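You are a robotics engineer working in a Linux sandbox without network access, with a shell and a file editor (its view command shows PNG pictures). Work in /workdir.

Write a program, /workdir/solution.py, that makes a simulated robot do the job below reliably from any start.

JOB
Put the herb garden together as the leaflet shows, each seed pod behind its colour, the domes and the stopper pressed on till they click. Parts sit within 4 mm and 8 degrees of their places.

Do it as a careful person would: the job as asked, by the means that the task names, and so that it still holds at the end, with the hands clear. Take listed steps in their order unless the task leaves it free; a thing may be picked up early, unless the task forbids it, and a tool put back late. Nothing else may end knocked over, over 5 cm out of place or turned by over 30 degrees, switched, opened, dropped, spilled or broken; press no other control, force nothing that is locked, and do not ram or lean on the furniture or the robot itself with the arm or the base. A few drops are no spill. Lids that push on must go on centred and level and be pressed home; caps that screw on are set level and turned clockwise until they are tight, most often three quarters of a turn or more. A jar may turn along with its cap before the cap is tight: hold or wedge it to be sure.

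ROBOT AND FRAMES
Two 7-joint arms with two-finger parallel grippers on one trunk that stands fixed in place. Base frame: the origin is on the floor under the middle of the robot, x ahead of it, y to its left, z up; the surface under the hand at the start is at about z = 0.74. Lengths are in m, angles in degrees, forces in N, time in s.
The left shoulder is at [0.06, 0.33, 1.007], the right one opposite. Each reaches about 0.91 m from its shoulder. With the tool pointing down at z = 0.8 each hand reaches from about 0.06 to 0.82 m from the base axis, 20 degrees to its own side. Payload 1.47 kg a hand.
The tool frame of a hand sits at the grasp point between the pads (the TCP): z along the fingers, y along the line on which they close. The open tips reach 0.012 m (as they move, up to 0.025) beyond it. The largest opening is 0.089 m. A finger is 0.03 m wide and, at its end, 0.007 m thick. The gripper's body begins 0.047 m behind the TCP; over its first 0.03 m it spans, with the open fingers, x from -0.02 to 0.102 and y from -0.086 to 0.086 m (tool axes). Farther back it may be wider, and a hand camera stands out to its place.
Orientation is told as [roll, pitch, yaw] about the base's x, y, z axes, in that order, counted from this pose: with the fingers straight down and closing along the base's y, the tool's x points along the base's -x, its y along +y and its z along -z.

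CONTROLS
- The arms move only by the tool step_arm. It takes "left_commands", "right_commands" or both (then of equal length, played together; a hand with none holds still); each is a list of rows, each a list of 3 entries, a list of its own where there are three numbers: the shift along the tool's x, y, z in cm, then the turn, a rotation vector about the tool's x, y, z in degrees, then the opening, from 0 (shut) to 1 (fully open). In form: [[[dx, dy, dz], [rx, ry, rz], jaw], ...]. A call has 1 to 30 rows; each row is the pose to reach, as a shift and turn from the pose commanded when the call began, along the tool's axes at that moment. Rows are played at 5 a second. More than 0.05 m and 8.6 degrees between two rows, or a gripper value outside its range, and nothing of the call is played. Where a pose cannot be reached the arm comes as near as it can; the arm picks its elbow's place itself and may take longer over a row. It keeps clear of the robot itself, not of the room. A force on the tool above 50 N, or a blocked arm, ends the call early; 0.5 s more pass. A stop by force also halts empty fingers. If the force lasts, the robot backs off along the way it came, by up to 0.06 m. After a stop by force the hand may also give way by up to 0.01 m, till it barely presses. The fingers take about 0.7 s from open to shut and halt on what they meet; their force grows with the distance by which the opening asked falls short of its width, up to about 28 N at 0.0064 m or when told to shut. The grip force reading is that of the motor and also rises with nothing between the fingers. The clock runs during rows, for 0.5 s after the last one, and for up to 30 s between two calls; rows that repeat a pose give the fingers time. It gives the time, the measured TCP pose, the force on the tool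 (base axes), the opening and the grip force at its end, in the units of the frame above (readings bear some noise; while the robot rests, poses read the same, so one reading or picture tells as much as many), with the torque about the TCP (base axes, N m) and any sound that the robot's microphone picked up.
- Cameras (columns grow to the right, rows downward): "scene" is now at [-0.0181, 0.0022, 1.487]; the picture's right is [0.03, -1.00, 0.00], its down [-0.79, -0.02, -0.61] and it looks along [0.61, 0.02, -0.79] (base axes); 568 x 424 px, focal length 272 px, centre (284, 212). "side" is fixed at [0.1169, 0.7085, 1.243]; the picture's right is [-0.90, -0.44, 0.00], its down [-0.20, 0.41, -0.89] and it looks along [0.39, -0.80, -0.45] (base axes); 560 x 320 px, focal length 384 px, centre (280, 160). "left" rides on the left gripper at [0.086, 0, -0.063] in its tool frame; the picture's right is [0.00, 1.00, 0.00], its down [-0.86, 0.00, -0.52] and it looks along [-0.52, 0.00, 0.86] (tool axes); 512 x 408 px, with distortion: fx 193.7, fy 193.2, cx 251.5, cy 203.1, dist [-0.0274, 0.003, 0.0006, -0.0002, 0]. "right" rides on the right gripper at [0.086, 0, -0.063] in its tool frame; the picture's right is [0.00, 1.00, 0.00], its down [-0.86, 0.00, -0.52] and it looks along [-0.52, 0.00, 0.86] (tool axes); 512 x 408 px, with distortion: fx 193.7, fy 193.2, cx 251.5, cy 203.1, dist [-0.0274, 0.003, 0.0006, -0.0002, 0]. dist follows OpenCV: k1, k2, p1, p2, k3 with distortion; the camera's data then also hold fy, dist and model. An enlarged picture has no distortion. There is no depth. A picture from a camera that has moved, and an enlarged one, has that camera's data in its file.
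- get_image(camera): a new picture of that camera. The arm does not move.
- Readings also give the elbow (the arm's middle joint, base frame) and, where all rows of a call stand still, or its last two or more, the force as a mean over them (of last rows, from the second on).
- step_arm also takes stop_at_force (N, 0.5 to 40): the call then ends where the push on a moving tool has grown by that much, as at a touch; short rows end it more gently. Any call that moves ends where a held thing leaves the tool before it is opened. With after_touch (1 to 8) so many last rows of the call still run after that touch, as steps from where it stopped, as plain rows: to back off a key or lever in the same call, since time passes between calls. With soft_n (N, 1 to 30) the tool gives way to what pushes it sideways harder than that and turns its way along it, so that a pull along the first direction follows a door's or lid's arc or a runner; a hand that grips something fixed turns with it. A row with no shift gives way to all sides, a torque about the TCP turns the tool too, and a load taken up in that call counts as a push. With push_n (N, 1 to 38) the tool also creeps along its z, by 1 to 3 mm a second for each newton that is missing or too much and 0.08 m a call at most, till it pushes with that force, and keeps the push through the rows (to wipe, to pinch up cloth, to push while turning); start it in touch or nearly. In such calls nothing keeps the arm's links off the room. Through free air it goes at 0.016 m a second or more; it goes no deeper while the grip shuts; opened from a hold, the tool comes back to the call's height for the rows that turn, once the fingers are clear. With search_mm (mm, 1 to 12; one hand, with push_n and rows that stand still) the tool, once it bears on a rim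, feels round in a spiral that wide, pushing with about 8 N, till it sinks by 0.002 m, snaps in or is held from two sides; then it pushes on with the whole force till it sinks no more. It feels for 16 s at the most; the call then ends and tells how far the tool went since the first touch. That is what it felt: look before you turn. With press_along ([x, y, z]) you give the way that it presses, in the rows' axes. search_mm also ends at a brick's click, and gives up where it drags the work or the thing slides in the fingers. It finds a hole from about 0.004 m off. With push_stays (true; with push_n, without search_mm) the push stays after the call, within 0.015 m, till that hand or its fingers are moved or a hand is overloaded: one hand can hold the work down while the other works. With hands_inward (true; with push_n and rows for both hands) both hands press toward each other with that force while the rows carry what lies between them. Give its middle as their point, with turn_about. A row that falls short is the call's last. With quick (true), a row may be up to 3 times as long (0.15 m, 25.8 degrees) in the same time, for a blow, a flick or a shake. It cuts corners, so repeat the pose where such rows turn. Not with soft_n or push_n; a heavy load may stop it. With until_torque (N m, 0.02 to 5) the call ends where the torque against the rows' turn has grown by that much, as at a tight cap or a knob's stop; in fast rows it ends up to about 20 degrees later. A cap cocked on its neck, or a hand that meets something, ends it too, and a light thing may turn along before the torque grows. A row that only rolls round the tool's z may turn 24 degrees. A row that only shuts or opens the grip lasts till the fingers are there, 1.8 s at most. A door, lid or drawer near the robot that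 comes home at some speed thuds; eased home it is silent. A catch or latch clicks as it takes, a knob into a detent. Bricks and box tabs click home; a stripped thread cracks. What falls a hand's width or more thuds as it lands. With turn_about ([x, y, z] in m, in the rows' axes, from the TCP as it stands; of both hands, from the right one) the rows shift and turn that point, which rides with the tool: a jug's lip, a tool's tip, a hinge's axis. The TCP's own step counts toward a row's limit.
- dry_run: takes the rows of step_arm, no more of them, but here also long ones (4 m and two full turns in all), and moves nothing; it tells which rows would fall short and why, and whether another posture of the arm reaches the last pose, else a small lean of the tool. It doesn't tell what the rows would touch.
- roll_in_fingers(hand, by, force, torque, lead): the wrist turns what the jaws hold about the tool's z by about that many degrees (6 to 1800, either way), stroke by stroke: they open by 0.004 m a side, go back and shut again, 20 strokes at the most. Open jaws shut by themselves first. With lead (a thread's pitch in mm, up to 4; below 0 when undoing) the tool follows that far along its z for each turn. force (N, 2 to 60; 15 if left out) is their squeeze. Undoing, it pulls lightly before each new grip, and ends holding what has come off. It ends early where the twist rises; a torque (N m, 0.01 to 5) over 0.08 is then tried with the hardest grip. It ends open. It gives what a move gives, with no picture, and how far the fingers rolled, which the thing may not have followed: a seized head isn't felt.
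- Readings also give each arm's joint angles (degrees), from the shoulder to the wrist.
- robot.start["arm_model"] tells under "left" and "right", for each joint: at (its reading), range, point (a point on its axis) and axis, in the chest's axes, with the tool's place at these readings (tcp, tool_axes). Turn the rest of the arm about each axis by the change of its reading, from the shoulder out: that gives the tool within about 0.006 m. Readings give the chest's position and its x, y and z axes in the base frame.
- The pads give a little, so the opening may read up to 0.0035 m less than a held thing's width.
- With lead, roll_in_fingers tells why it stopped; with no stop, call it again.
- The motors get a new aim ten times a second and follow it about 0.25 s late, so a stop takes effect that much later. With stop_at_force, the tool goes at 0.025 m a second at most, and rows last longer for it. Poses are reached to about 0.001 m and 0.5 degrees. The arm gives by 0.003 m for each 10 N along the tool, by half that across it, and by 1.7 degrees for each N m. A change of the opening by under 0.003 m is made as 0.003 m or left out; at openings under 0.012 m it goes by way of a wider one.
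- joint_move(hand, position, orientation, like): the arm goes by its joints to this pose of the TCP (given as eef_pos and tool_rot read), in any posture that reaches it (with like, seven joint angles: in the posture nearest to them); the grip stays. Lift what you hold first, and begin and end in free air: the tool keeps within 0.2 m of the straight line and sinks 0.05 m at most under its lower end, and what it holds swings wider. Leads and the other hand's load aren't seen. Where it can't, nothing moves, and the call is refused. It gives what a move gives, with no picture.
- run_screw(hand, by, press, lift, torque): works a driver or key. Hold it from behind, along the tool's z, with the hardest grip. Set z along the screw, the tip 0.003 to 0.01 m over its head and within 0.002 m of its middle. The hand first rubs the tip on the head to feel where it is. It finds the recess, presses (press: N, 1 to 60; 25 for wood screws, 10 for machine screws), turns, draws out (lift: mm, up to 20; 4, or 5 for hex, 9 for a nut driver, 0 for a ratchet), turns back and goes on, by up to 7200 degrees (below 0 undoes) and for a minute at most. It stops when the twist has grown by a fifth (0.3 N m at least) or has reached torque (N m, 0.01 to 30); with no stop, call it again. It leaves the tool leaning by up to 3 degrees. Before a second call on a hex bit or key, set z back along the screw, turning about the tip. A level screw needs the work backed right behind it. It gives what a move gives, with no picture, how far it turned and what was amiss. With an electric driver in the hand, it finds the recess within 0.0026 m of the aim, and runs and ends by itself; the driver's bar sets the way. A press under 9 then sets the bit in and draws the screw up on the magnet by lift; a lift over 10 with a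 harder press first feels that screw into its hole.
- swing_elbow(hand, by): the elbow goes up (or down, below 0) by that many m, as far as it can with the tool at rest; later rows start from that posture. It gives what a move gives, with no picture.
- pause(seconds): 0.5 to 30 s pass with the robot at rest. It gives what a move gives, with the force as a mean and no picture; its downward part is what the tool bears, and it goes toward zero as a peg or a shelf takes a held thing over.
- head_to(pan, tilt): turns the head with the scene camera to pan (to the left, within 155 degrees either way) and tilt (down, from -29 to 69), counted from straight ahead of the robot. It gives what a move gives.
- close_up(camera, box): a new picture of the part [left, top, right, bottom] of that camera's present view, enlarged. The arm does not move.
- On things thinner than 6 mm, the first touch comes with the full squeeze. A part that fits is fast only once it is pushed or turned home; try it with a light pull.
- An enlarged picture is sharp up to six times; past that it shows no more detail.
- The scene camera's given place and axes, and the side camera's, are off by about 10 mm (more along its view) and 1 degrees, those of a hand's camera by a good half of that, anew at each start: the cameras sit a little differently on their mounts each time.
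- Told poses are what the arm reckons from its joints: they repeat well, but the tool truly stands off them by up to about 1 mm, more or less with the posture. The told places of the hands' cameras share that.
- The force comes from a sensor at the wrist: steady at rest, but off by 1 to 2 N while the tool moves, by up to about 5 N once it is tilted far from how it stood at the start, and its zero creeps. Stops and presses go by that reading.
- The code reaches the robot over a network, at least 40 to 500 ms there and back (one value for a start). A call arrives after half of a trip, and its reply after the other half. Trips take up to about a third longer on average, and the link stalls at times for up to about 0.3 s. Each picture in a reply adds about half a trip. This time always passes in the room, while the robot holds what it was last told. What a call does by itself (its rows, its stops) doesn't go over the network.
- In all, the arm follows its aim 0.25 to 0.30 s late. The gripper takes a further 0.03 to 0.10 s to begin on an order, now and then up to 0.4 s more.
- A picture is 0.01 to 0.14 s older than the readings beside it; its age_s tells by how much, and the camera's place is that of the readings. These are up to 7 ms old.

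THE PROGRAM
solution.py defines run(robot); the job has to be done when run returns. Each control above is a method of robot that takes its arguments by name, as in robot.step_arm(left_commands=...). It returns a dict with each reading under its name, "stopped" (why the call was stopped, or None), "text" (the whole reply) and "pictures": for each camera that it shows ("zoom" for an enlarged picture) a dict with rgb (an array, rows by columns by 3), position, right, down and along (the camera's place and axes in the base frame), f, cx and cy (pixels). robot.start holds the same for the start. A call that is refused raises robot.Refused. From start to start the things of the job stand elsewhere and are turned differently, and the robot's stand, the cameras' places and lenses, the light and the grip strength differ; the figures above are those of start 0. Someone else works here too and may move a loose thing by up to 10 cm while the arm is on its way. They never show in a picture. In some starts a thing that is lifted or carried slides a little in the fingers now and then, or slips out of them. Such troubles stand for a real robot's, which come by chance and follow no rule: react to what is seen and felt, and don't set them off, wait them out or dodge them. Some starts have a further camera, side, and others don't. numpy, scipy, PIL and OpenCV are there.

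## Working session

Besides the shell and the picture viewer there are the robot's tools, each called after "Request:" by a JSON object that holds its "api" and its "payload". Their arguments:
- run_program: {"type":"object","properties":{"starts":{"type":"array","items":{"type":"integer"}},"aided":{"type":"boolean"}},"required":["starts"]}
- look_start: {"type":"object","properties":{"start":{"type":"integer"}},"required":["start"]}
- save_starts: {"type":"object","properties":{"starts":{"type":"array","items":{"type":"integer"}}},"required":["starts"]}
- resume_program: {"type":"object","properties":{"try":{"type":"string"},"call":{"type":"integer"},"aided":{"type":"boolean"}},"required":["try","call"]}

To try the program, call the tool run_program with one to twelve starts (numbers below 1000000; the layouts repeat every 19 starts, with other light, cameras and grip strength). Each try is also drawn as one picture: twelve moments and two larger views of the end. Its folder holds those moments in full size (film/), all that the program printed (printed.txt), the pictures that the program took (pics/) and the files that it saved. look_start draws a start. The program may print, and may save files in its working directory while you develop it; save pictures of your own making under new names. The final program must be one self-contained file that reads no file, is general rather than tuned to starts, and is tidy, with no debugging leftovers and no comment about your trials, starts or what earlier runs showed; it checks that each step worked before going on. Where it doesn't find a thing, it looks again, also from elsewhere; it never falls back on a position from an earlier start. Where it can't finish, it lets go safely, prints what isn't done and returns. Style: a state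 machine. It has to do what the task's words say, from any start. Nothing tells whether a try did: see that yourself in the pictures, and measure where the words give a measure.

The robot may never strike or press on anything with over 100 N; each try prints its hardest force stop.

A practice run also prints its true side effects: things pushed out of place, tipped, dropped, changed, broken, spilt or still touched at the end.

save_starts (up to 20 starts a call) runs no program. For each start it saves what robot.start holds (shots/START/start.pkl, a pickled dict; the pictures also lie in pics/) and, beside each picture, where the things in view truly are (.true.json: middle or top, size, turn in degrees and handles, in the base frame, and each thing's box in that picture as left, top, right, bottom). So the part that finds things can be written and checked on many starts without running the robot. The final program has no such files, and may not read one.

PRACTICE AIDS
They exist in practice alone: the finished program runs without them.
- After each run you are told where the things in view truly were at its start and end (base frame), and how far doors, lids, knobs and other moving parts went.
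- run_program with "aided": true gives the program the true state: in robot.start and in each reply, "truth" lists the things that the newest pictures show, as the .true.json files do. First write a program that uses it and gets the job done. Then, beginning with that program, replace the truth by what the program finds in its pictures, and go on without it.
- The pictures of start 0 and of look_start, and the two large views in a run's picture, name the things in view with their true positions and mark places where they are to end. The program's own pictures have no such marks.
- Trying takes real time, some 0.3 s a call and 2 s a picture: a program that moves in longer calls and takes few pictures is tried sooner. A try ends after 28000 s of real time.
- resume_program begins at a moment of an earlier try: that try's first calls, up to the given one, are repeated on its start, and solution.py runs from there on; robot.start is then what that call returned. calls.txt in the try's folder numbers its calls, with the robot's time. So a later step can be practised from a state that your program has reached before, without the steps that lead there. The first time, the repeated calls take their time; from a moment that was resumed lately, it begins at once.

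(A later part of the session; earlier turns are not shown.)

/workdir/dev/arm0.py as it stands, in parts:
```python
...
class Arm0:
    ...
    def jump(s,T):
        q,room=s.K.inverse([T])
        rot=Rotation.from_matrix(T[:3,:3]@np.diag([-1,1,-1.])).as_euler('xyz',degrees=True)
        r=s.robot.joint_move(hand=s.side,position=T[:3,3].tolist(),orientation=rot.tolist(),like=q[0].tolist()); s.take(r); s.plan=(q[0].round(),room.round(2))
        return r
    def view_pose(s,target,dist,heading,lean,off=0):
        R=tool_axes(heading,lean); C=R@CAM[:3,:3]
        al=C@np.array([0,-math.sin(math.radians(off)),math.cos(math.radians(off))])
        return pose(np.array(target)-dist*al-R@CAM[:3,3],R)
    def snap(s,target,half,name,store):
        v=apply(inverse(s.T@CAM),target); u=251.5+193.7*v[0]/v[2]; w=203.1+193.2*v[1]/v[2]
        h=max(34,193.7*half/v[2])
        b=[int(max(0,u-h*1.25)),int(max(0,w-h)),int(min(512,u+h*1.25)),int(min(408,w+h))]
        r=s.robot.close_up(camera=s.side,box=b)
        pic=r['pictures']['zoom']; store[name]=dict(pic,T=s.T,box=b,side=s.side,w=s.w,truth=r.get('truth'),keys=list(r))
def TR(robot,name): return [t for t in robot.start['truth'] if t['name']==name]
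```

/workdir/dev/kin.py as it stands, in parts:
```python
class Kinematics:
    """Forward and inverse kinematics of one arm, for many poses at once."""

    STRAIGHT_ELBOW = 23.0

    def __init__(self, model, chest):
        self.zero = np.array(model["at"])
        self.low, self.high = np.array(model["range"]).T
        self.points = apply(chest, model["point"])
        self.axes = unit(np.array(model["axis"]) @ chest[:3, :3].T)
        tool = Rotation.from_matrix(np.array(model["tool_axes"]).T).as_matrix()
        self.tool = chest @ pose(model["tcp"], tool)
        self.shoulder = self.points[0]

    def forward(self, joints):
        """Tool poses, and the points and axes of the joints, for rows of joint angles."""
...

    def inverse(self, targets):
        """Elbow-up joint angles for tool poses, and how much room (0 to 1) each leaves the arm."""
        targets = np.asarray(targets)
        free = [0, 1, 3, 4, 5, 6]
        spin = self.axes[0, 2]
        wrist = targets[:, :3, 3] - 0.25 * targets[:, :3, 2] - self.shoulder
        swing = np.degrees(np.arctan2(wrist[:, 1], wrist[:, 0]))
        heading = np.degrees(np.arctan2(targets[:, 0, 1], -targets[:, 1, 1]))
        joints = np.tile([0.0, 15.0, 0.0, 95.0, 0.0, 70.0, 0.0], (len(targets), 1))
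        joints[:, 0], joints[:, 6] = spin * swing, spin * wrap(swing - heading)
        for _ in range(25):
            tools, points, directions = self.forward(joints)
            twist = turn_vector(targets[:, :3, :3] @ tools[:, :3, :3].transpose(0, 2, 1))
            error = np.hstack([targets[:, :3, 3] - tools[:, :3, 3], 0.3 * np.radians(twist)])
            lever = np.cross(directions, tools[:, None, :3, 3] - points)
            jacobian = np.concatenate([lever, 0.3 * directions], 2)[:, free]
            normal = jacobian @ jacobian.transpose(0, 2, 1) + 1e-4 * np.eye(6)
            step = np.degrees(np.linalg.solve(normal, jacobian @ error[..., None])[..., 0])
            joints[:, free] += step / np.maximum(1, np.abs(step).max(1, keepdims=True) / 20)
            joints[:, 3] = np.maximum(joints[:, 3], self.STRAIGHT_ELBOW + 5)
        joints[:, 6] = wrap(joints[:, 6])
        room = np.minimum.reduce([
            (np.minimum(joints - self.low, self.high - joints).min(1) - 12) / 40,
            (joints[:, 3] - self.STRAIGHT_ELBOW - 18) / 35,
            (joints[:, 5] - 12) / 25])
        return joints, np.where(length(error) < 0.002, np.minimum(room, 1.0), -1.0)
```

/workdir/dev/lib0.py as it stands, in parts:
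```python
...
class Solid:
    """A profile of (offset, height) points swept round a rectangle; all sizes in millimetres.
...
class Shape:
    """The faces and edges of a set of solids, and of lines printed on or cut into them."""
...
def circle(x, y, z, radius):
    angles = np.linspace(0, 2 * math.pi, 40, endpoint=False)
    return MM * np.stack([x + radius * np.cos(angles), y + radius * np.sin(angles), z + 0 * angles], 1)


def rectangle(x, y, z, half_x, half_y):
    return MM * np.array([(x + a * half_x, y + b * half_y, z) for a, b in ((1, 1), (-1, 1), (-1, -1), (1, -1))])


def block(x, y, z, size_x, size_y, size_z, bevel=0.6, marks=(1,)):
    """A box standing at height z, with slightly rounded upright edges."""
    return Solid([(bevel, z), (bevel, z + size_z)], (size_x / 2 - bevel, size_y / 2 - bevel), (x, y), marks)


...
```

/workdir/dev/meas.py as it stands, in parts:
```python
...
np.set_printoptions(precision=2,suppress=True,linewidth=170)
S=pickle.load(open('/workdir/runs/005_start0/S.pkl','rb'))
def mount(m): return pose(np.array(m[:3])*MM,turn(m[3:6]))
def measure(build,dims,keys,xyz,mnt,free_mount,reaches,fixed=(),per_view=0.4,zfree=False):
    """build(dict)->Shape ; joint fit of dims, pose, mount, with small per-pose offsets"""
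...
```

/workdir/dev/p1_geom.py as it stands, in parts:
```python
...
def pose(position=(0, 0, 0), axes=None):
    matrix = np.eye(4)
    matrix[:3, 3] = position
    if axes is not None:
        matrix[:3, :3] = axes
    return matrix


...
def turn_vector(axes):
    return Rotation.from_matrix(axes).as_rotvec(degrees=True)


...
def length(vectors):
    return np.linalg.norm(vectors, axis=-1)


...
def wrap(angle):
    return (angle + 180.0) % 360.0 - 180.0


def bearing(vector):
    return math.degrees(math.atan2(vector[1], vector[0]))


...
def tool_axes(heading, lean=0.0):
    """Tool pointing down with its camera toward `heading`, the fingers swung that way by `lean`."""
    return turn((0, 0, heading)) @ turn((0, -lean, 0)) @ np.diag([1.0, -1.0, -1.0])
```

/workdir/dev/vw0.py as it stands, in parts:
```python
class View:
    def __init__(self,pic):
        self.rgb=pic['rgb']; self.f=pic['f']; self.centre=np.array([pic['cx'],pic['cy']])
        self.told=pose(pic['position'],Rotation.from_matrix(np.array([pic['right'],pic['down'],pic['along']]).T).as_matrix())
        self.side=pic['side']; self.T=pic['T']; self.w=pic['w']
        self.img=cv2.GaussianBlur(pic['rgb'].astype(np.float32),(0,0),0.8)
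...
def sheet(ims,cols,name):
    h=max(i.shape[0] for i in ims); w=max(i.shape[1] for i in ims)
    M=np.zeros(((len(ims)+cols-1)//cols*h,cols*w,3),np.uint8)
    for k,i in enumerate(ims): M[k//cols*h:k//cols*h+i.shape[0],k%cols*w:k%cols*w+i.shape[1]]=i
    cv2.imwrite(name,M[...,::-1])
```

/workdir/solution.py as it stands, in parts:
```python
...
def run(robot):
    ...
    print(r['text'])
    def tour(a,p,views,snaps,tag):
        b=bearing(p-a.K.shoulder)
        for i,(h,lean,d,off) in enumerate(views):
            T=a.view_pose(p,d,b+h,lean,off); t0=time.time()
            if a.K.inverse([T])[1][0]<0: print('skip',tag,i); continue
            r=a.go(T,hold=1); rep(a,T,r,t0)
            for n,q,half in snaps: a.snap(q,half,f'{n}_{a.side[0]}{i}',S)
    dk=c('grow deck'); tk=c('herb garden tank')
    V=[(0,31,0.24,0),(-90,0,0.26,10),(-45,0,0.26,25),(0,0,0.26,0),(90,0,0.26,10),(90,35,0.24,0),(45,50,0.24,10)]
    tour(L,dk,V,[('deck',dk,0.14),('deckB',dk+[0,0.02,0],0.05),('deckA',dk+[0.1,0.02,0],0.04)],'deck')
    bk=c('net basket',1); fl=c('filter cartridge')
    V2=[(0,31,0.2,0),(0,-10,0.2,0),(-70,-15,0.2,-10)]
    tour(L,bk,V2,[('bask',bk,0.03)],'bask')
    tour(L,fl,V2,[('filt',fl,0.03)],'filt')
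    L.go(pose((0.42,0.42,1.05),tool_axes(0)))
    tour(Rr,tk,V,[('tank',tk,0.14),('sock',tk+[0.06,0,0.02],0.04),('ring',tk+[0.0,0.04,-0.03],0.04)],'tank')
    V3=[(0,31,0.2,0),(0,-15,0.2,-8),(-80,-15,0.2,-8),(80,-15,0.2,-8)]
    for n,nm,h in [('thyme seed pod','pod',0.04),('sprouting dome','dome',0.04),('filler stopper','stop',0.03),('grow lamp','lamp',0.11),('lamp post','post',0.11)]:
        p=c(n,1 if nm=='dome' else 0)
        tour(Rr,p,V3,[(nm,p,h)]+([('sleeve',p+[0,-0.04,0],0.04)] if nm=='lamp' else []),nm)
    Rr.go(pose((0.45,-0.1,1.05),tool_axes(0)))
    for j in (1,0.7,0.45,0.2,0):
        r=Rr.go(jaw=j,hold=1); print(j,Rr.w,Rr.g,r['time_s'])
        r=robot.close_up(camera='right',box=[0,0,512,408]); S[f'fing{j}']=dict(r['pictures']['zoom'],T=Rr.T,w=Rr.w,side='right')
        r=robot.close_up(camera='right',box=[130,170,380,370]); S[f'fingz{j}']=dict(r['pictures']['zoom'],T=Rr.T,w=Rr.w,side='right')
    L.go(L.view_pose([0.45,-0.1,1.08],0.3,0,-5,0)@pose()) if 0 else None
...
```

View /workdir/pics/m.png

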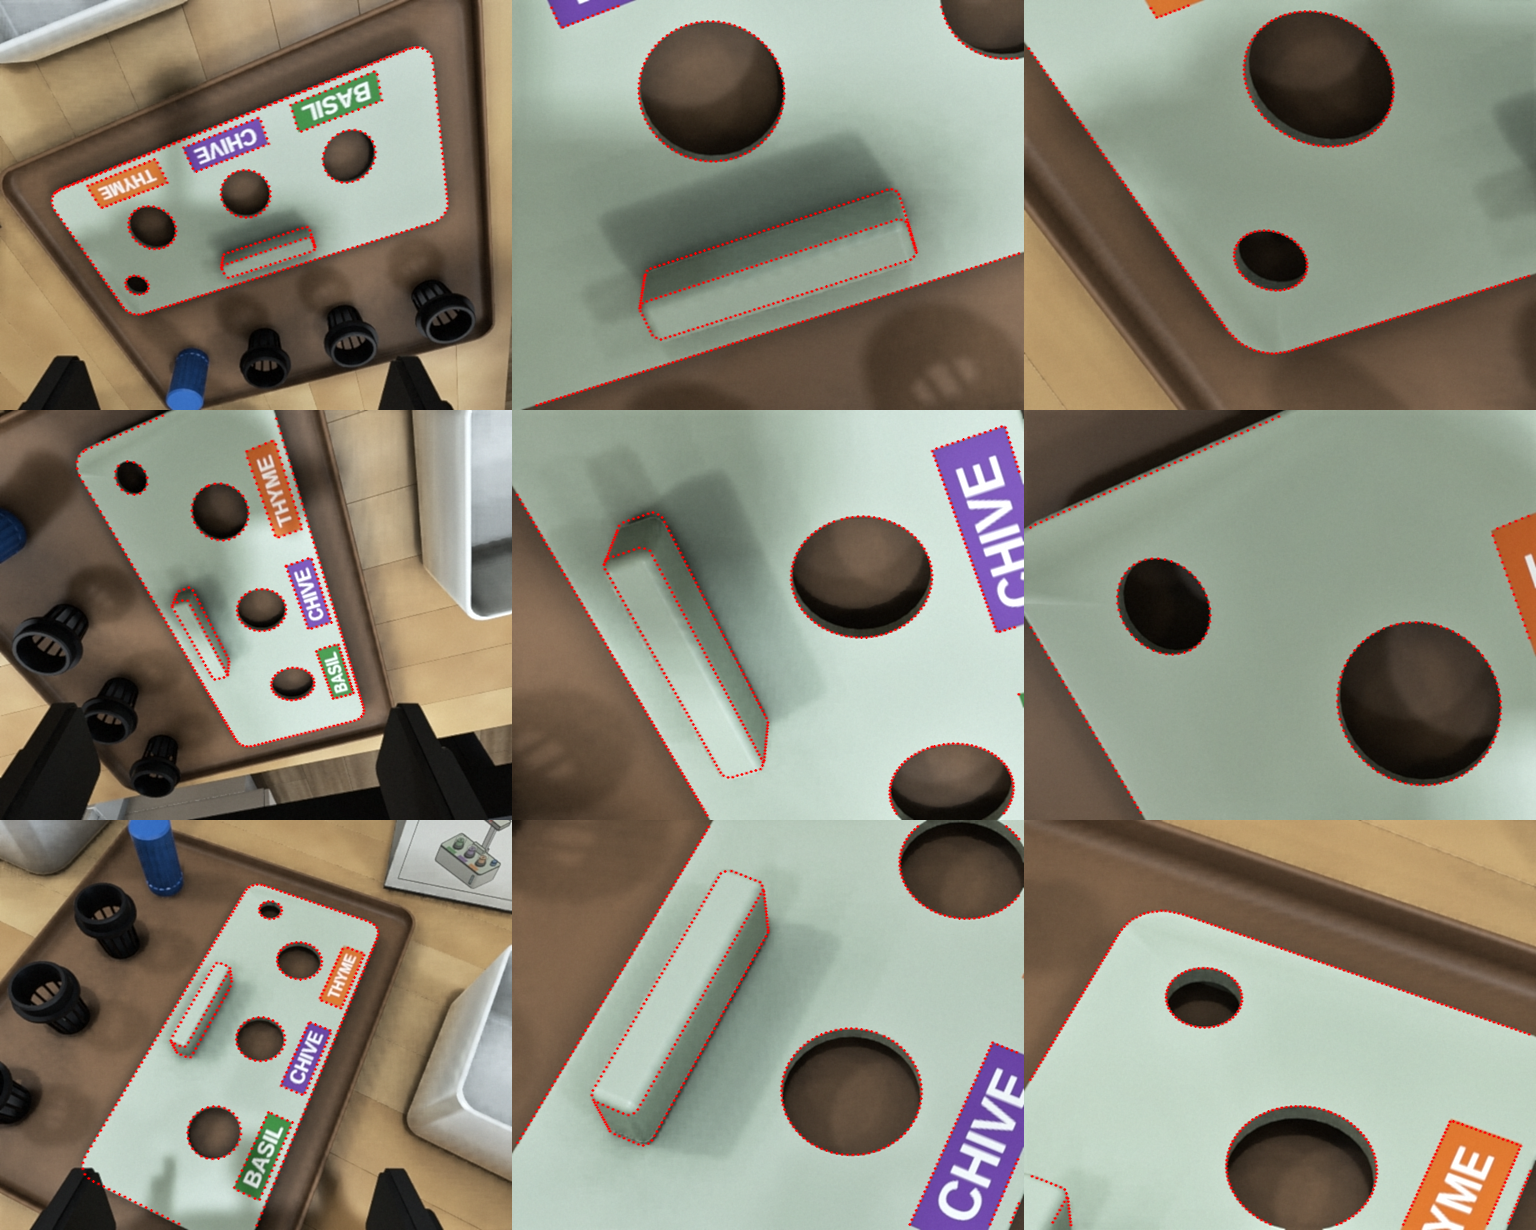

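```bash
cd /workdir/dev; cat > m2.py <<'E'
from meas import *
import meas
def deck(d):
    z=d['z']
    return Shape([Solid([(d['R'],z-4),(d['R'],z)],(d['a']-d['R'],d['b']-d['R']),marks=(1,)),block(0,d['hy'],z,d['hl'],d['hw'],d['hh'],1.5)],
      [circle(k*d['pitch'],d['y'],z,d['r']) for k in(-1,0,1)]+[circle(d['fx'],d['fy'],z,d['fr'])]+[rectangle(k*d['pitch'],d['ly'],z,d['la'],d['lb']) for k in(-1,0,1)])
keys=[k for k in S if k.startswith('deck')]
D=dict(z=14,R=12,a=134.5,b=59,hy=35,hl=70,hw=12,hh=17.5,pitch=75,y=-10,r=17.5,fx=112,fy=31,fr=9.4,ly=-46,la=27,lb=8.7)
for off in (0,-0.5,-0.5):
    for k in keys: S[k]['cx']+=off; S[k]['cy']+=off
    ims,m=measure(deck,D,keys,[518,191.5,743,3.8],[5.5,-2,-5,-.5,.2,-.2],True,[2,1,1,0.7],fixed=('z','pitch'),zfree=True)
E
python3 m2.py; sed -i "s/self.centre=np.array(\[pic\['cx'\],pic\['cy'\]\])/self.centre=np.array([pic['cx'],pic['cy']])-0.5/" lib0.py vw0.py
cat > m3.py <<'E'
from meas import *
def tank(d):
    R=d['R']; h=70
    return Shape([Solid([(R,0),(R,h),(R-d['t'],h),(R-d['t'],3)],(d['a']-R,d['b']-R),marks=(1,2)),
      Solid([(d['ro'],3),(d['ro'],d['rh']),(d['ri'],d['rh']),(d['ri'],3)],at=(d['rx'],d['ry']),marks=(1,2),closed=True),
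      block(0,d['sy'],30,d['sl'],d['sw'],d['sh']-30,1.5)],[rectangle(0,d['sy'],d['sh'],d['ia'],d['ib'])])
keys=[k for k in S if k[:4] in('tank','sock','ring')]
D=dict(R=12,t=2.5,a=135,b=59,ro=20,ri=17,rh=12,rx=-38,ry=20,sy=73,sl=38,sw=29,sh=65,ia=13,ib=9)
ims,m=measure(tank,D,keys,[567.5,-70,740,-90],[0,0,0,0,0,0],True,[10,8,6,4,3,2,2,1,1,0.7],fixed=())
sheet([ims[i] for i in (0,1,2,6,7,8,15,16,17)],3,'/workdir/pics/m.png')
E
python3 m3.py
```

```text
{'z': 14.0, 'R': 11.56, 'a': 134.44, 'b': 58.98, 'hy': 35.13, 'hl': 69.98, 'hw': 11.73, 'hh': 17.3, 'pitch': 75.0, 'y': -9.9, 'r': 17.56, 'fx': 111.94, 'fy': 31.11, 'fr': 9.38, 'ly': -45.85, 'la': 27.11, 'lb': 8.75}
pose [517.9  191.47 742.95   3.83] mount [ 5.58 -1.96 -5.47 -0.53  0.2  -0.24]
per view [-0.06 -0.03 -0.05 -0.08  0.07  0.11 -0.16  0.07  0.02 -0.15 -0.09  0.11 -0.   -0.2  -0.09  0.47  0.17 -0.11]
med res [0.24 0.23 0.16 0.24 0.16 0.14 0.16 0.25 0.2  0.32 0.36 0.17 0.17 0.21 0.13 0.38 0.46 0.18]
{'z': 14.0, 'R': 11.58, 'a': 134.44, 'b': 59.0, 'hy': 35.2, 'hl': 69.93, 'hw': 11.73, 'hh': 17.17, 'pitch': 75.0, 'y': -9.87, 'r': 17.56, 'fx': 111.95, 'fy': 31.15, 'fr': 9.38, 'ly': -45.82, 'la': 27.12, 'lb': 8.76}
pose [517.91 191.45 742.87   3.86] mount [ 5.43 -2.06 -5.37 -0.52  0.21 -0.26]
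per view [-0.08 -0.03 -0.12 -0.07  0.07  0.14 -0.18  0.08  0.06 -0.13 -0.08  0.07  0.   -0.2  -0.06  0.46  0.16 -0.1 ]
med res [0.38 0.22 0.12 0.32 0.16 0.16 0.25 0.26 0.2  0.37 0.37 0.2  0.24 0.26 0.18 0.12 0.38 0.18]
{'z': 14.0, 'R': 11.6, 'a': 134.44, 'b': 59.0, 'hy': 35.26, 'hl': 69.92, 'hw': 11.76, 'hh': 17.08, 'pitch': 75.0, 'y': -9.83, 'r': 17.57, 'fx': 111.95, 'fy': 31.18, 'fr': 9.38, 'ly': -45.78, 'la': 27.12, 'lb': 8.77}
pose [517.91 191.41 742.85   3.88] mount [ 5.29 -2.13 -5.31 -0.5   0.21 -0.27]
per view [-0.11 -0.04 -0.19 -0.05  0.06  0.2  -0.18  0.1   0.09 -0.11 -0.07  0.02  0.01 -0.18 -0.07  0.44  0.14 -0.05]
med res [0.64 0.21 0.16 0.46 0.21 0.18 0.38 0.26 0.24 0.48 0.35 0.25 0.52 0.3  0.25 0.35 0.31 0.16]
{'R': 8.33, 't': -1.2, 'a': 138.95, 'b': 59.97, 'ro': 18.73, 'ri': 18.7, 'rh': 13.39, 'rx': -39.58, 'ry': 23.53, 'sy': 75.74, 'sl': 32.49, 'sw': 26.52, 'sh': 68.8, 'ia': 16.23, 'ib': 9.29}
pose [568.21 -71.29 740.   -88.12] mount [-0.76  1.64 -5.43 -0.91 -0.12 -1.26]
per view [ 0.33  0.24  0.01  0.38 -0.73 -0.45 -0.81 -0.07  0.04  0.5   0.52  0.14 -0.12 -0.41 -0.08 -0.28  0.45  0.32]
med res [0.18 0.52 0.68 0.52 0.48 0.62 0.42 0.51 0.6  0.37 0.38 0.78 0.54 0.44 0.92 0.42 0.4  0.94]
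```

View /workdir/pics/m.png

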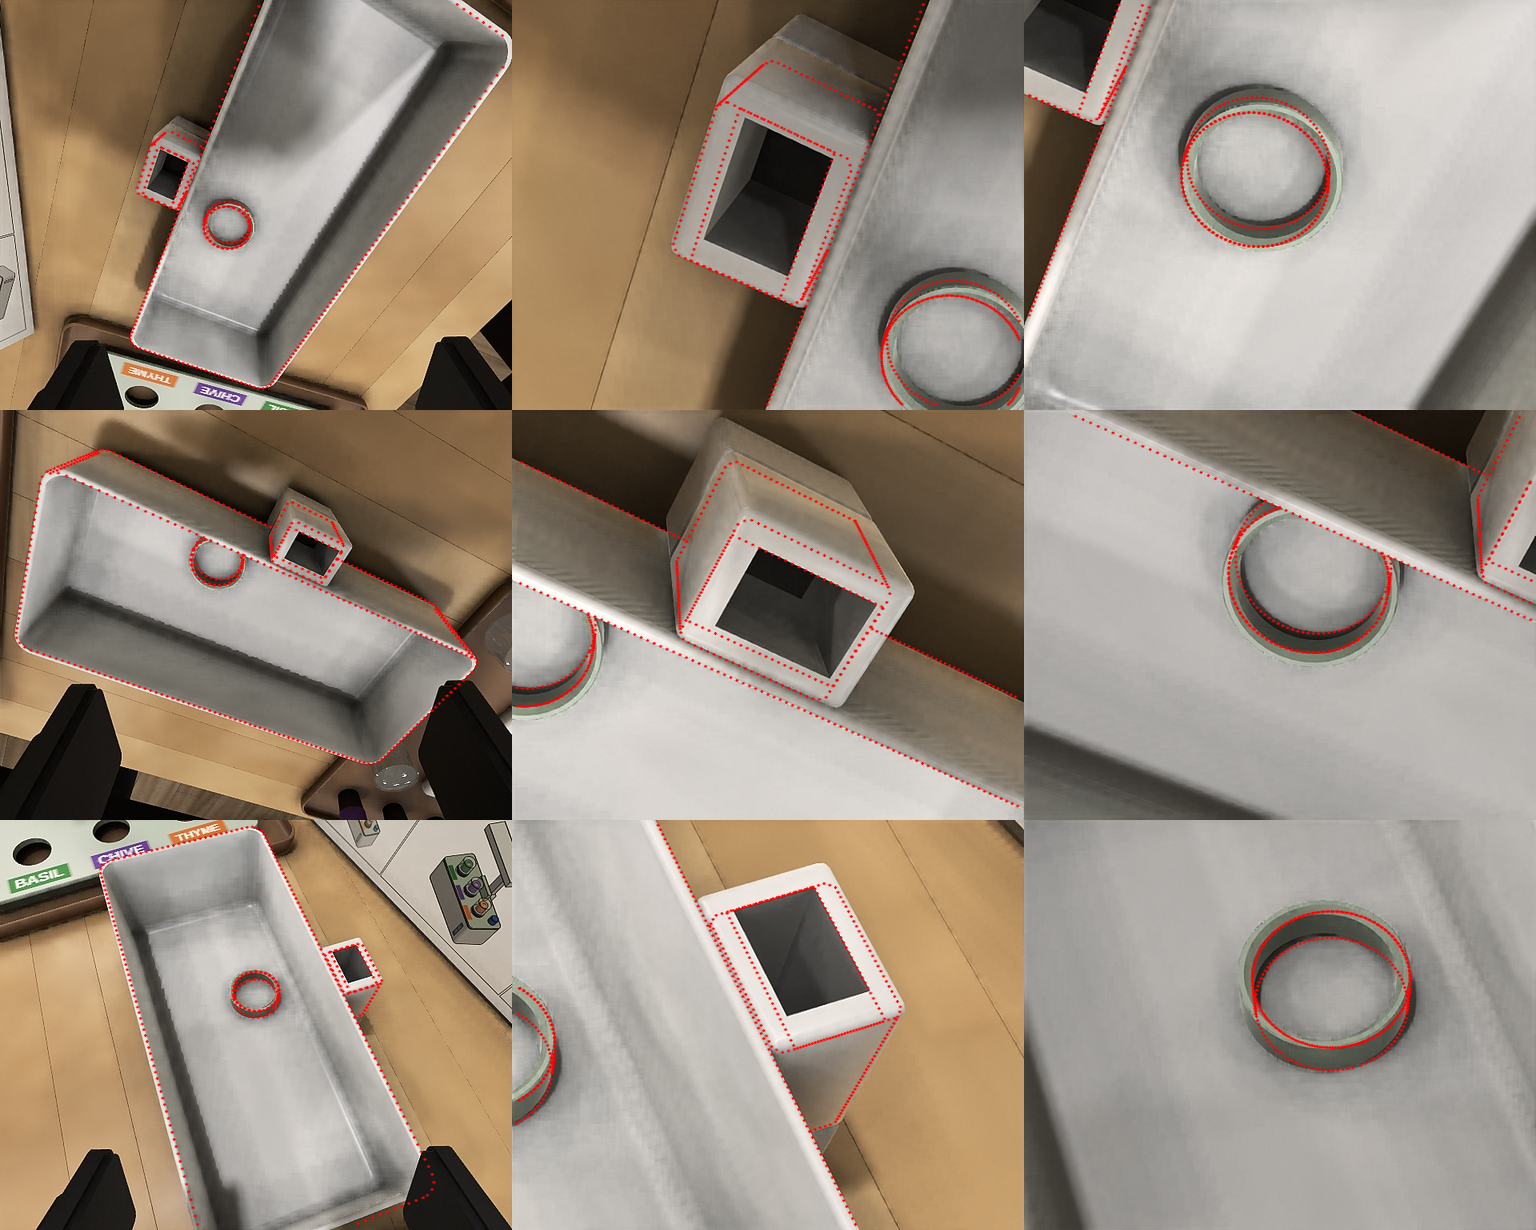

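```bash
cd /workdir/dev; sed -i "s/\]\])-0.5/]])/" lib0.py vw0.py; grep -n "self.centre=" lib0.py
cat > m4.py <<'E'
from meas import *
def pod(d): return Shape([Solid([(d['r0'],0),(d['r1'],d['z1']),(d['r'],d['z1']),(d['r'],d['h'])],marks=(2,3))],[circle(0,0,d['h'],d['ri'])])
keys=[k for k in S if k.startswith('pod')]
ims,m=measure(pod,dict(r0=11,r1=13,z1=22,r=14,h=56,ri=5),keys,[388,-337,744,0],[0,0,0,0,0,0],True,[10,8,8,6,4,3,2,2,1,1,0.7],fixed=('h','r'),per_view=0.1)
def tank(d):
    R=d['R']; h=70
    return Shape([Solid([(R,0),(R,h),(R-d['t'],h),(R-d['t'],3)],(d['a']-R,d['b']-R),marks=(1,)),
      Solid([(d['ro'],3),(d['ro'],d['rh']),(d['ri'],d['rh']),(d['ri'],3)],at=(d['rx'],d['ry']),marks=(1,2),closed=True),
      block(0,d['sy'],0,d['sl'],d['sw'],d['sh'],1.5)],[rectangle(0,d['sy'],d['sh'],d['ia'],d['ib'])])
keys=[k for k in S if k[:4] in('tank','sock','ring')]
D=dict(R=12,t=2.5,a=135,b=59,ro=20,ri=17.5,rh=13,rx=-38,ry=23,sy=74,sl=37,sw=29,sh=70,ia=13,ib=9)
ims2,m=measure(tank,D,keys,[567.5,-70,740,-90],m,True,[4,3,2,2,1],fixed=tuple(D),per_view=1)
ims2,m=measure(tank,D,keys,[567.5,-70,740,-90],m,True,[3,2,2,1,1,0.7],fixed=('t',))
sheet(ims+[ims2[i] for i in (0,1,2,15,16,17)],3,'/workdir/pics/m.png')
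E
python3 m4.py
```

```text
181:        self.rgb=pic['rgb']; self.f=pic['f']; self.centre=np.array([pic['cx'],pic['cy']])
{'r0': 11.83, 'r1': 13.92, 'z1': 17.09, 'r': 14.0, 'h': 56.0, 'ri': 4.56}
pose [ 387.84 -338.98  744.      3.38] mount [-3.2  -0.97  7.31 -0.96 -0.03  0.45]
per view [ 0.05 -0.   -0.02 -0.02  0.04  0.   -0.03 -0.04  0.01]
med res [0.31 0.28 0.37]
{'R': 12.0, 't': 2.5, 'a': 135.0, 'b': 59.0, 'ro': 20.0, 'ri': 17.5, 'rh': 13.0, 'rx': -38.0, 'ry': 23.0, 'sy': 74.0, 'sl': 37.0, 'sw': 29.0, 'sh': 70.0, 'ia': 13.0, 'ib': 9.0}
pose [568.4  -70.26 740.   -88.26] mount [-5.49  1.59  1.59 -0.94  0.83 -0.98]
per view [ 0.57  0.33 -0.32  0.43 -0.21  1.04 -2.13 -1.46  0.49  0.6   0.06  0.6   0.04  0.79 -0.26  0.44  0.56 -1.73]
med res [0.41 0.89 1.2  0.37 0.55 0.84 0.28 0.53 1.17 0.56 0.77 1.29 0.62 0.94 1.29 0.62 0.81 1.66]
{'R': 11.38, 't': 2.5, 'a': 137.27, 'b': 59.6, 'ro': 18.89, 'ri': 18.44, 'rh': 15.63, 'rx': -37.99, 'ry': 22.76, 'sy': 73.58, 'sl': 36.35, 'sw': 28.59, 'sh': 70.39, 'ia': 12.45, 'ib': 8.36}
pose [567.92 -71.   740.   -89.64] mount [-3.85  4.47  0.61 -0.58  0.2   0.21]
per view [ 0.46  0.24  0.34 -0.26 -0.19 -0.08 -0.43 -0.29  0.08 -0.28  0.15  0.13 -0.04  0.15  0.27  0.56 -0.06 -0.74]
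med res [0.35 0.59 1.16 0.2  0.25 0.93 0.28 0.46 0.76 0.42 0.15 0.9  0.28 0.47 1.18 0.65 0.27 1.15]
```

View /workdir/pics/m.png

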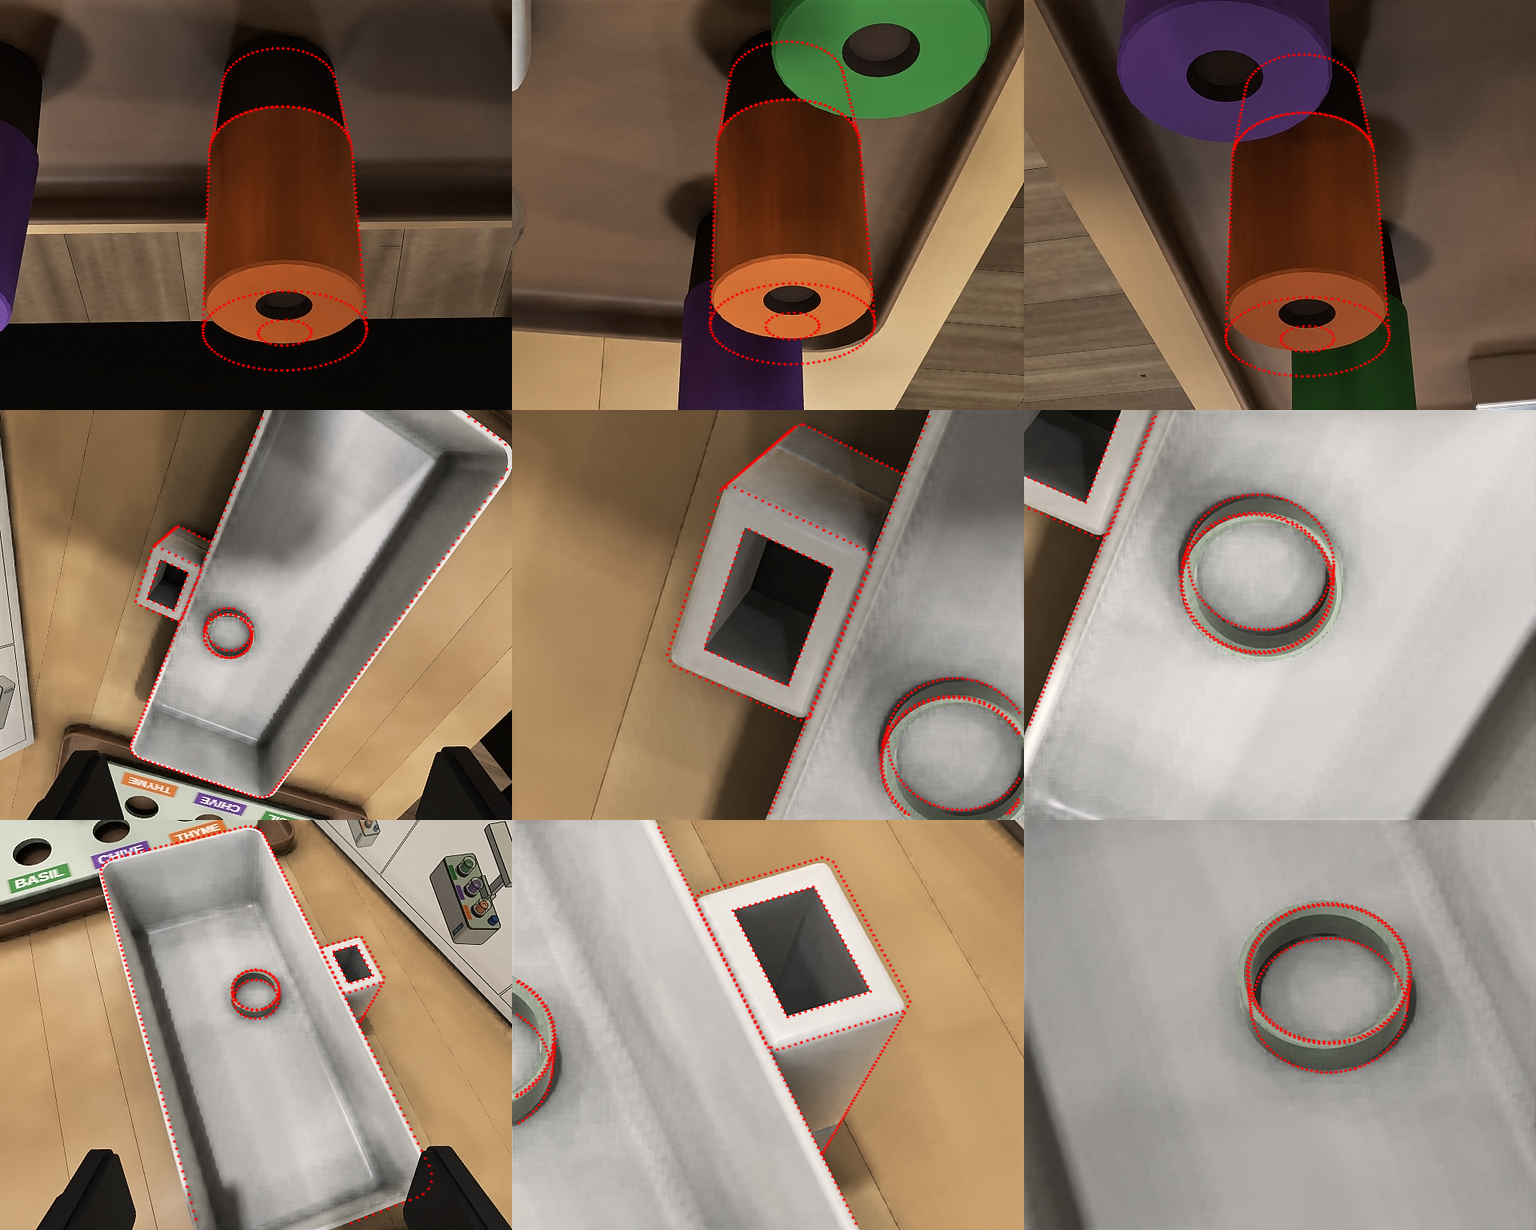

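```bash
cd /workdir; python3 - <<'E'
s=open('dev/kin.py').read()
i=s.index('    def inverse(self')
s=s[:i]+'''    def inverse(self, targets, seed=None):
        """Elbow-up joint angles for tool poses, and how much room (0 to 1) each leaves the arm."""
        targets = np.asarray(targets)
        spin = self.axes[0, 2]
        wrist = targets[:, :3, 3] - 0.25 * targets[:, :3, 2] - self.shoulder
        swing = np.degrees(np.arctan2(wrist[:, 1], wrist[:, 0]))
        heading = np.degrees(np.arctan2(targets[:, 0, 1], -targets[:, 1, 1]))
        joints = np.tile([0.0, 15.0, 0.0, 95.0, 0.0, 70.0, 0.0], (len(targets), 1))
        joints[:, 0], joints[:, 6] = spin * swing, spin * wrap(swing - heading)
        if seed is not None:
            joints[:] = seed
        for round_ in range(36):
            tools, points, directions = self.forward(joints)
            twist = turn_vector(targets[:, :3, :3] @ tools[:, :3, :3].transpose(0, 2, 1))
            error = np.hstack([targets[:, :3, 3] - tools[:, :3, 3], 0.3 * np.radians(twist)])
            lever = np.cross(directions, tools[:, None, :3, 3] - points)
            jacobian = np.concatenate([lever, 0.3 * directions], 2)
            pull = self.STIFFNESS * 0.8 ** round_
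            normal = jacobian @ jacobian.transpose(0, 2, 1) + np.diag(pull + 1e-4)
            drive = jacobian @ error[..., None] - (pull * np.radians(joints))[..., None]
            step = np.degrees(np.linalg.solve(normal, drive)[..., 0])
            joints += step / np.maximum(1, np.abs(step).max(1, keepdims=True) / 20)
            joints[:, 3] = np.maximum(joints[:, 3], self.STRAIGHT_ELBOW + 5)
        joints[:, 6] = wrap(joints[:, 6])
        room = np.minimum.reduce([
            (np.minimum(joints - self.low, self.high - joints).min(1) - 10) / 40,
            (joints[:, 3] - self.STRAIGHT_ELBOW - 18) / 35,
            (110 - np.abs(joints[:, 4])) / 70])
        return joints, np.where(length(error) < 0.002, np.minimum(room, 1.0), -1.0)
'''
s=s.replace("    STRAIGHT_ELBOW = 23.0\n","    STRAIGHT_ELBOW = 23.0\n    STIFFNESS = np.array([0, 0, 0.02, 0, 0.005, 0, 0])\n")
open('dev/kin.py','w').write(s)
E
cat dev/p1_geom.py dev/kin.py dev/arm0.py > solution.py; cat >> solution.py <<'E'
def run(robot):
    np.set_printoptions(precision=4,suppress=True,linewidth=200)
    L=Arm0(robot,'left'); Rr=Arm0(robot,'right'); S={}
    c=lambda n,i=0:np.array(TR(robot,n)[i]['centre'])
    def rep(a,T,r,t0):
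        D=inverse(T)@a.T; print(a.side,r['time_s'],r['stopped'],(D[:3,3]*1000).round(1),turn_vector(D[:3,:3]).round(2),a.q,a.K.inverse([T])[0].round(),round(time.time()-t0,1))
    for a,y in ((Rr,-0.45),(L,0.55)):
        T=pose((0.42,y,1.05),tool_axes(0)); t0=time.time(); r=a.jump(T); rep(a,T,r,t0)
    def tour(a,p,views,snaps,tag):
        b=bearing(p-a.K.shoulder)
        for i,(h,lean,d,off) in enumerate(views):
            T=a.view_pose(p,d,b+h,lean,off); t0=time.time()
            if a.K.inverse([T])[1][0]<0: print('skip',tag,i); continue
            try: r=a.jump(T)
            except robot.Refused as e: print('refused',tag,i,e); continue
            rep(a,T,r,t0)
            for n,q,half in snaps: a.snap(q,half,f'{n}_{a.side[0]}{i}',S)
    dk=c('grow deck'); tk=c('herb garden tank')
    V=[(0,31,0.26,0),(-100,0,0.28,10),(-45,0,0.28,25),(0,20,0.3,-5),(100,0,0.28,10),(60,20,0.27,0),(-60,25,0.27,0),(140,-10,0.3,0)]
    tour(Rr,dk,V,[('deck',dk,0.14),('deckB',dk+[0,0.02,0],0.05)],'deck')
    V2=[(0,31,0.2,0),(-100,0,0.22,20),(100,0,0.22,20),(130,-15,0.24,0),(0,10,0.2,0)]
    bk=c('net basket',0)
    tour(Rr,bk,V2,[('bask',bk,0.03)],'bask')
    V=[(0,31,0.24,0),(-100,0,0.26,25),(100,0,0.26,25),(0,0,0.26,20)]
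    tour(Rr,tk,V,[('tank',tk,0.14),('sock',tk+[0.06,0,0.02],0.04),('ring',tk+[0.0,0.04,-0.03],0.04)],'tank')
    V3=[(0,31,0.2,0),(0,0,0.2,0),(-100,0,0.2,15),(100,0,0.2,0)]
    for n,nm,h in [('thyme seed pod','pod',0.04),('sprouting dome','dome',0.04),('filler stopper','stop',0.03),('grow lamp','lamp',0.11),('lamp post','post',0.11)]:
        p=c(n,1 if nm=='dome' else 0)
        tour(Rr,p,V3,[(nm,p,h)]+([('sleeve',p+[0,-0.04,0],0.04)] if nm=='lamp' else []),nm)
    Rr.jump(pose((0.42,-0.45,1.05),tool_axes(0)))
    fl=c('filter cartridge'); bk=c('net basket',1)
    tour(L,bk,V3,[('bask',bk,0.03)],'bask')
    tour(L,fl,V3,[('filt',fl,0.03)],'filt')
    L.jump(pose((0.66,0.4,1.08),tool_axes(0,20))); r=robot.get_image(camera='left'); print(r['truth'])
    r=robot.close_up(camera='left',box=[0,0,300,240]); print(r['truth'])
    pickle.dump(S,open('S.pkl','wb'))
E
```

```text
(no output)
```

Request:
{"api": "run_program", "payload": {"starts": [0], "aided": true}}

```text
start 0: the program ran to its end; ended at 144 s after 100 calls; force stops 0; side effects: none; picture: runs/006_start0/film.png
truly, at the start (base frame, m): herb garden tank middle [0.582, -0.07, 0.775], turned -90.0 degrees; filter cartridge middle [0.623, 0.33, 0.77], turned -87.0 degrees; grow deck middle [0.519, 0.191, 0.76], turned 3.0 degrees; net basket middle [0.396, 0.317, 0.766], turned -87.0 degrees; basil seed pod middle [0.388, -0.4, 0.772], turned -91.0 degrees; net basket middle [0.472, 0.321, 0.766], turned -87.0 degrees; chive seed pod middle [0.389, -0.275, 0.772], turned -91.0 degrees; net basket middle [0.548, 0.326, 0.766], turned -87.0 degrees; thyme seed pod middle [0.388, -0.337, 0.772], turned -91.0 degrees; lamp post middle [0.509, -0.484, 0.752], turned -91.0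 degrees; grow lamp middle [0.54, -0.393, 0.761], turned 179.0 degrees; sprouting dome middle [0.633, -0.275, 0.761], turned -91.0 degrees; sprouting dome middle [0.556, -0.274, 0.761], turned -91.0 degrees; sprouting dome middle [0.466, -0.273, 0.761], turned -91.0 degrees; filler stopper middle [0.457, -0.429, 0.755], turned -91.0 degrees; brown parts tray middle [0.51, -0.372, 0.747], turned -91.0 degrees
truly, at the end (base frame, m): herb garden tank middle [0.582, -0.07, 0.775], turned -90.0 degrees; filter cartridge middle [0.623, 0.33, 0.77], turned -87.0 degrees; grow deck middle [0.519, 0.191, 0.76], turned 3.0 degrees; net basket middle [0.396, 0.317, 0.766], turned -87.0 degrees; basil seed pod middle [0.388, -0.4, 0.772], turned -91.0 degrees; net basket middle [0.472, 0.321, 0.766], turned -87.0 degrees; chive seed pod middle [0.389, -0.275, 0.772], turned -91.0 degrees; net basket middle [0.548, 0.326, 0.766], turned -87.0 degrees; thyme seed pod middle [0.388, -0.337, 0.772], turned -91.0 degrees; lamp post middle [0.509, -0.484, 0.752], turned -91.0 degrees; grow lamp middle [0.54, -0.393, 0.761], turned 179.0 degrees; sprouting dome middle [0.633, -0.275, 0.761], turned -91.0 degrees; sprouting dome middle [0.556, -0.274, 0.761], turned -91.0 degrees; sprouting dome middle [0.466, -0.273, 0.761], turned -91.0 degrees; filler stopper middle [0.457, -0.429, 0.755], turned -91.0 degrees; brown parts tray middle [0.51, -0.372, 0.747], turned -91.0 degrees
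t': 0, 'foot_top_z': [0.744, 0.765]}, {'name': 'brown parts tray', 'centre': [0.51, -0.372, 0.747], 'size': [0.28, 0.33, 0.014], 'yaw': -91.0, 'tilt': 0, 'foot_top_z': [0.74, 0.754]}]
[{'name': 'herb garden tank', 'centre': [0.582, -0.07, 0.775], 'size': [0.27, 0.147, 0.07], 'yaw': -90.0, 'tilt': 0, 'foot_top_z': [0.74, 0.81]}, {'name': 'filter cartridge', 'centre': [0.623, 0.33, 0.77], 'size': [0.032, 0.032, 0.052], 'yaw': -87.0, 'tilt': 0, 'foot_top_z': [0.744, 0.796]}, {'name': 'grow deck', 'centre': [0.519, 0.191, 0.76], 'size': [0.27, 0.118, 0.032], 'yaw': 3.0, 'tilt': 0, 'foot_top_z': [0.744, 0.776]}, {'name': 'net basket', 'centre': [0.396, 0.317, 0.766], 'size': [0.045, 0.045, 0.044], 'yaw': -87.0, 'tilt': 0, 'foot_top_z': [0.744, 0.788]}, {'name': 'basil seed pod', 'centre': [0.388, -0.4, 0.772], 'size': [0.028, 0.028, 0.056], 'yaw': -91.0, 'tilt': 0, 'foot_top_z': [0.744, 0.8]}, {'name': 'net basket', 'centre': [0.472, 0.321, 0.766], 'size': [0.045, 0.045, 0.044], 'yaw': -87.0, 'tilt': 0, 'foot_top_z': [0.744, 0.788]}, {'name': 'chive seed pod', 'centre': [0.389, -0.275, 0.772], 'size': [0.028, 0.028, 0.056], 'yaw': -91.0, 'tilt': 0, 'foot_top_z': [0.744, 0.8]}, {'name': 'net basket', 'centre': [0.548, 0.326, 0.766], 'size': [0.045, 0.045, 0.044], 'yaw': -87.0, 'tilt': 0, 'foot_top_z': [0.744, 0.788]}, {'name': 'thyme seed pod', 'centre': [0.388, -0.337, 0.772], 'size': [0.028, 0.028, 0.056], 'yaw': -91.0, 'tilt': 0, 'foot_top_z': [0.744, 0.8]}, {'name': 'lamp post', 'centre': [0.509, -0.484, 0.752], 'size': [0.024, 0.016, 0.19], 'yaw': -91.0, 'tilt': 90, 'foot_top_z': [0.744, 0.76]}, {'name': 'grow lamp', 'centre': [0.54, -0.393, 0.761], 'size': [0.2, 0.118, 0.034], 'yaw': 179.0, 'tilt': 0, 'foot_top_z': [0.744, 0.778]}, {'name': 'sprouting dome', 'centre': [0.633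, -0.275, 0.761], 'size': [0.044, 0.044, 0.034], 'yaw': -91.0, 'tilt': 0, 'foot_top_z': [0.744, 0.778]}, {'name': 'sprouting dome', 'centre': [0.556, -0.274, 0.761], 'size': [0.044, 0.044, 0.034], 'yaw': -91.0, 'tilt': 0, 'foot_top_z': [0.744, 0.778]}, {'name': 'sprouting dome', 'centre': [0.466, -0.273, 0.761], 'size': [0.044, 0.044, 0.034], 'yaw': -91.0, 'tilt': 0, 'foot_top_z': [0.744, 0.778]}, {'name': 'filler stopper', 'centre': [0.457, -0.429, 0.755], 'size': [0.025, 0.025, 0.022], 'yaw': -91.0, 'tilt': 0, 'foot_top_z': [0.744, 0.765]}, {'name': 'brown parts tray', 'centre': [0.51, -0.372, 0.747], 'size': [0.28, 0.33, 0.014], 'yaw': -91.0, 'tilt': 0, 'foot_top_z': [0.74, 0.754]}]
```

```bash
cd /workdir; grep -v truth runs/006_start0/printed.txt | grep -v "^\[" | cut -c1-170 | sed -n '1,16p'; grep -E "skip|refus" runs/006_start0/printed.txt; cd dev; python3 - <<'E'
import re
s=open('meas.py').read()
s=s.replace("S=pickle.load(open('/workdir/runs/005_start0/S.pkl','rb'))","S=pickle.load(open('/workdir/runs/006_start0/S.pkl','rb'))\nS.update({k+'b':v for k,v in pickle.load(open('/workdir/runs/005_start0/S.pkl','rb')).items()})")
open('meas.py','w').write(s)
E
cat > m5.py <<'E'
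from meas import *
def deck(d):
    z=d['z']
    return Shape([Solid([(d['R'],z-4),(d['R'],z)],(d['a']-d['R'],d['b']-d['R']),marks=(1,)),block(0,d['hy'],z,d['hl'],d['hw'],d['hh'],1.5)],
      [circle(k*d['pitch'],d['y'],z,d['r']) for k in(-1,0,1)]+[circle(d['fx'],d['fy'],z,d['fr'])]+[rectangle(k*d['pitch'],d['ly'],z,d['la'],d['lb']) for k in(-1,0,1)])
keys=[k for k in S if k.startswith('deck') and '_r' in k]
D=dict(z=14,R=12,a=134.5,b=59,hy=35,hl=70,hw=12,hh=17.5,pitch=75,y=-10,r=17.5,fx=112,fy=31,fr=9.4,ly=-46,la=27,lb=8.7)
ims,m=measure(deck,D,keys,[519,191,744,3.4],[-3.8,4,0,-.5,.2,.2],True,[6,5,4,3,2],fixed=tuple(D),zfree=True)
ims,m=measure(deck,D,keys,[519,191,744,3.4],m,True,[3,2,1,1,0.7],fixed=('z','pitch'),zfree=True)
sheet(ims[:6],3,'/workdir/pics/m.png')
E
python3 m5.py
```

```text
right 3.5 None [ 0.2  0.1 -0.4] [ 0.  0. -0.] [-16.9 -19.3  -1.3 122.7  -0.5  76.7 -18. ] [[-18. -19.  -0. 123.   0.  77. -18.]] 2.6
left 6.5 None [-0.1 -0.6  0.1] [ 0.   0.1 -0.1] [-29.8 -11.2  -1.6 115.2  -0.3  75.9 -31.1] [[-31. -11.  -0. 115.   0.  76. -31.]] 2.2
right 9.5 None [-0.3  0.8 -0.1] [-0.05 -0.2  -0.08] [ 48.2  20.9   0.3 110.5  -0.5  17.8   0.3] [[ 49.  21.   0. 111.   0.  18.  -0.]] 2.3
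skip deck 1
right 12.8 None [-0.1 -0.3 -0.4] [-0.1  -0.    0.21] [52.4 40.4 -0.4 58.2  0.1 81.5 48.6] [[52. 40. -0. 58. -0. 81. 48.]] 2.0
right 14.9 None [-0.5 -0.1  0.3] [ 0.13 -0.2  -0.09] [48.4 36.2  0.3 74.4  0.  49.6 -0.1] [[49. 36.  0. 75.  0. 49. -0.]] 1.2
skip deck 4
right 17.5 None [ 0.  -0.1 -0.1] [-0.17  0.   -0.09] [ 39.8  40.    4.5  69.   17.   63.3 -72.2] [[ 41.  40.   3.  69.  18.  64. -73.]] 1.5
right 21.6 None [ 0.4 -0.3 -0.2] [-0.16  0.   -0.08] [ 60.6  37.7  -5.3  74.2 -23.   60.7  78.1] [[ 60.  37.  -4.  75. -24.  60.  79.]] 2.4
right 26.9 None [-0.3 -0.7  0.6] [0.2  0.   0.01] [  55.7   25.5    1.7   89.8   -9.8   58.6 -126.8] [[  58.   25.   -1.   90.   -8.   58. -128.]] 3.2
right 30.7 None [-0.9  0.1  0.2] [-0.07  0.1  -0.05] [ 62.9  32.   -0.3 103.4   0.3  13.5  -0.2] [[ 63.  32.   0. 103.   0.  14.  -0.]] 2.2
skip bask 1
skip bask 2
right 34.0 None [-0.8 -0.2 -0.3] [-0.09  0.2   0.04] [  73.    40.7   -3.2   73.9  -12.3   58.  -116. ] [[  73.   41.   -3.   74.  -13.   58. -115.]] 2.1
right 37.3 None [-0.3  0.6  0.3] [-0.22 -0.1   0.14] [62.5 51.3  0.1 58.8 -0.3 60.   0.3] [[63. 51.  0. 59.  0. 60. -0.]] 2.0
right 39.8 None [ 0.1  1.1 -0.1] [0.07 0.1  0.06] [ 28.    3.1  -1.6 136.1   0.7   9.7  -0.6] [[ 26.   3.   0. 136.   0.  10.  -0.]] 1.6
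skip deck 1
skip deck 4
skip bask 1
skip bask 2
skip pod 0
skip stop 0
skip bask 0
{'z': 14.0, 'R': 12.0, 'a': 134.5, 'b': 59.0, 'hy': 35.0, 'hl': 70.0, 'hw': 12.0, 'hh': 17.5, 'pitch': 75.0, 'y': -10.0, 'r': 17.5, 'fx': 112.0, 'fy': 31.0, 'fr': 9.4, 'ly': -46.0, 'la': 27.0, 'lb': 8.7}
pose [519.17 190.32 744.45   3.28] mount [-3.04  4.55  3.91 -0.59 -0.06  0.68]
per view [-0.31 -0.09  0.04 -0.01  0.01 -0.17  0.15  0.12  0.34  0.06  0.    0.04  0.08 -0.1  -0.13  0.04  0.05 -0.1 ]
med res [0.19 0.31 0.16 0.46 0.16 0.42 0.15 0.63 0.16 0.34 0.26 0.4 ]
{'z': 14.0, 'R': 12.04, 'a': 134.58, 'b': 58.93, 'hy': 35.13, 'hl': 69.78, 'hw': 12.37, 'hh': 17.93, 'pitch': 75.0, 'y': -10.1, 'r': 17.6, 'fx': 112.1, 'fy': 30.97, 'fr': 9.29, 'ly': -46.16, 'la': 27.08, 'lb': 8.8}
pose [519.17 190.39 744.16   3.25] mount [-3.1   4.55  4.15 -0.57 -0.06  0.71]
per view [-0.31 -0.07  0.02  0.   -0.02 -0.12  0.14  0.11  0.22  0.06  0.02  0.09  0.06 -0.08 -0.13  0.05  0.03 -0.08]
med res [0.18 0.14 0.12 0.21 0.09 0.24 0.11 0.37 0.15 0.17 0.24 0.2 ]
```

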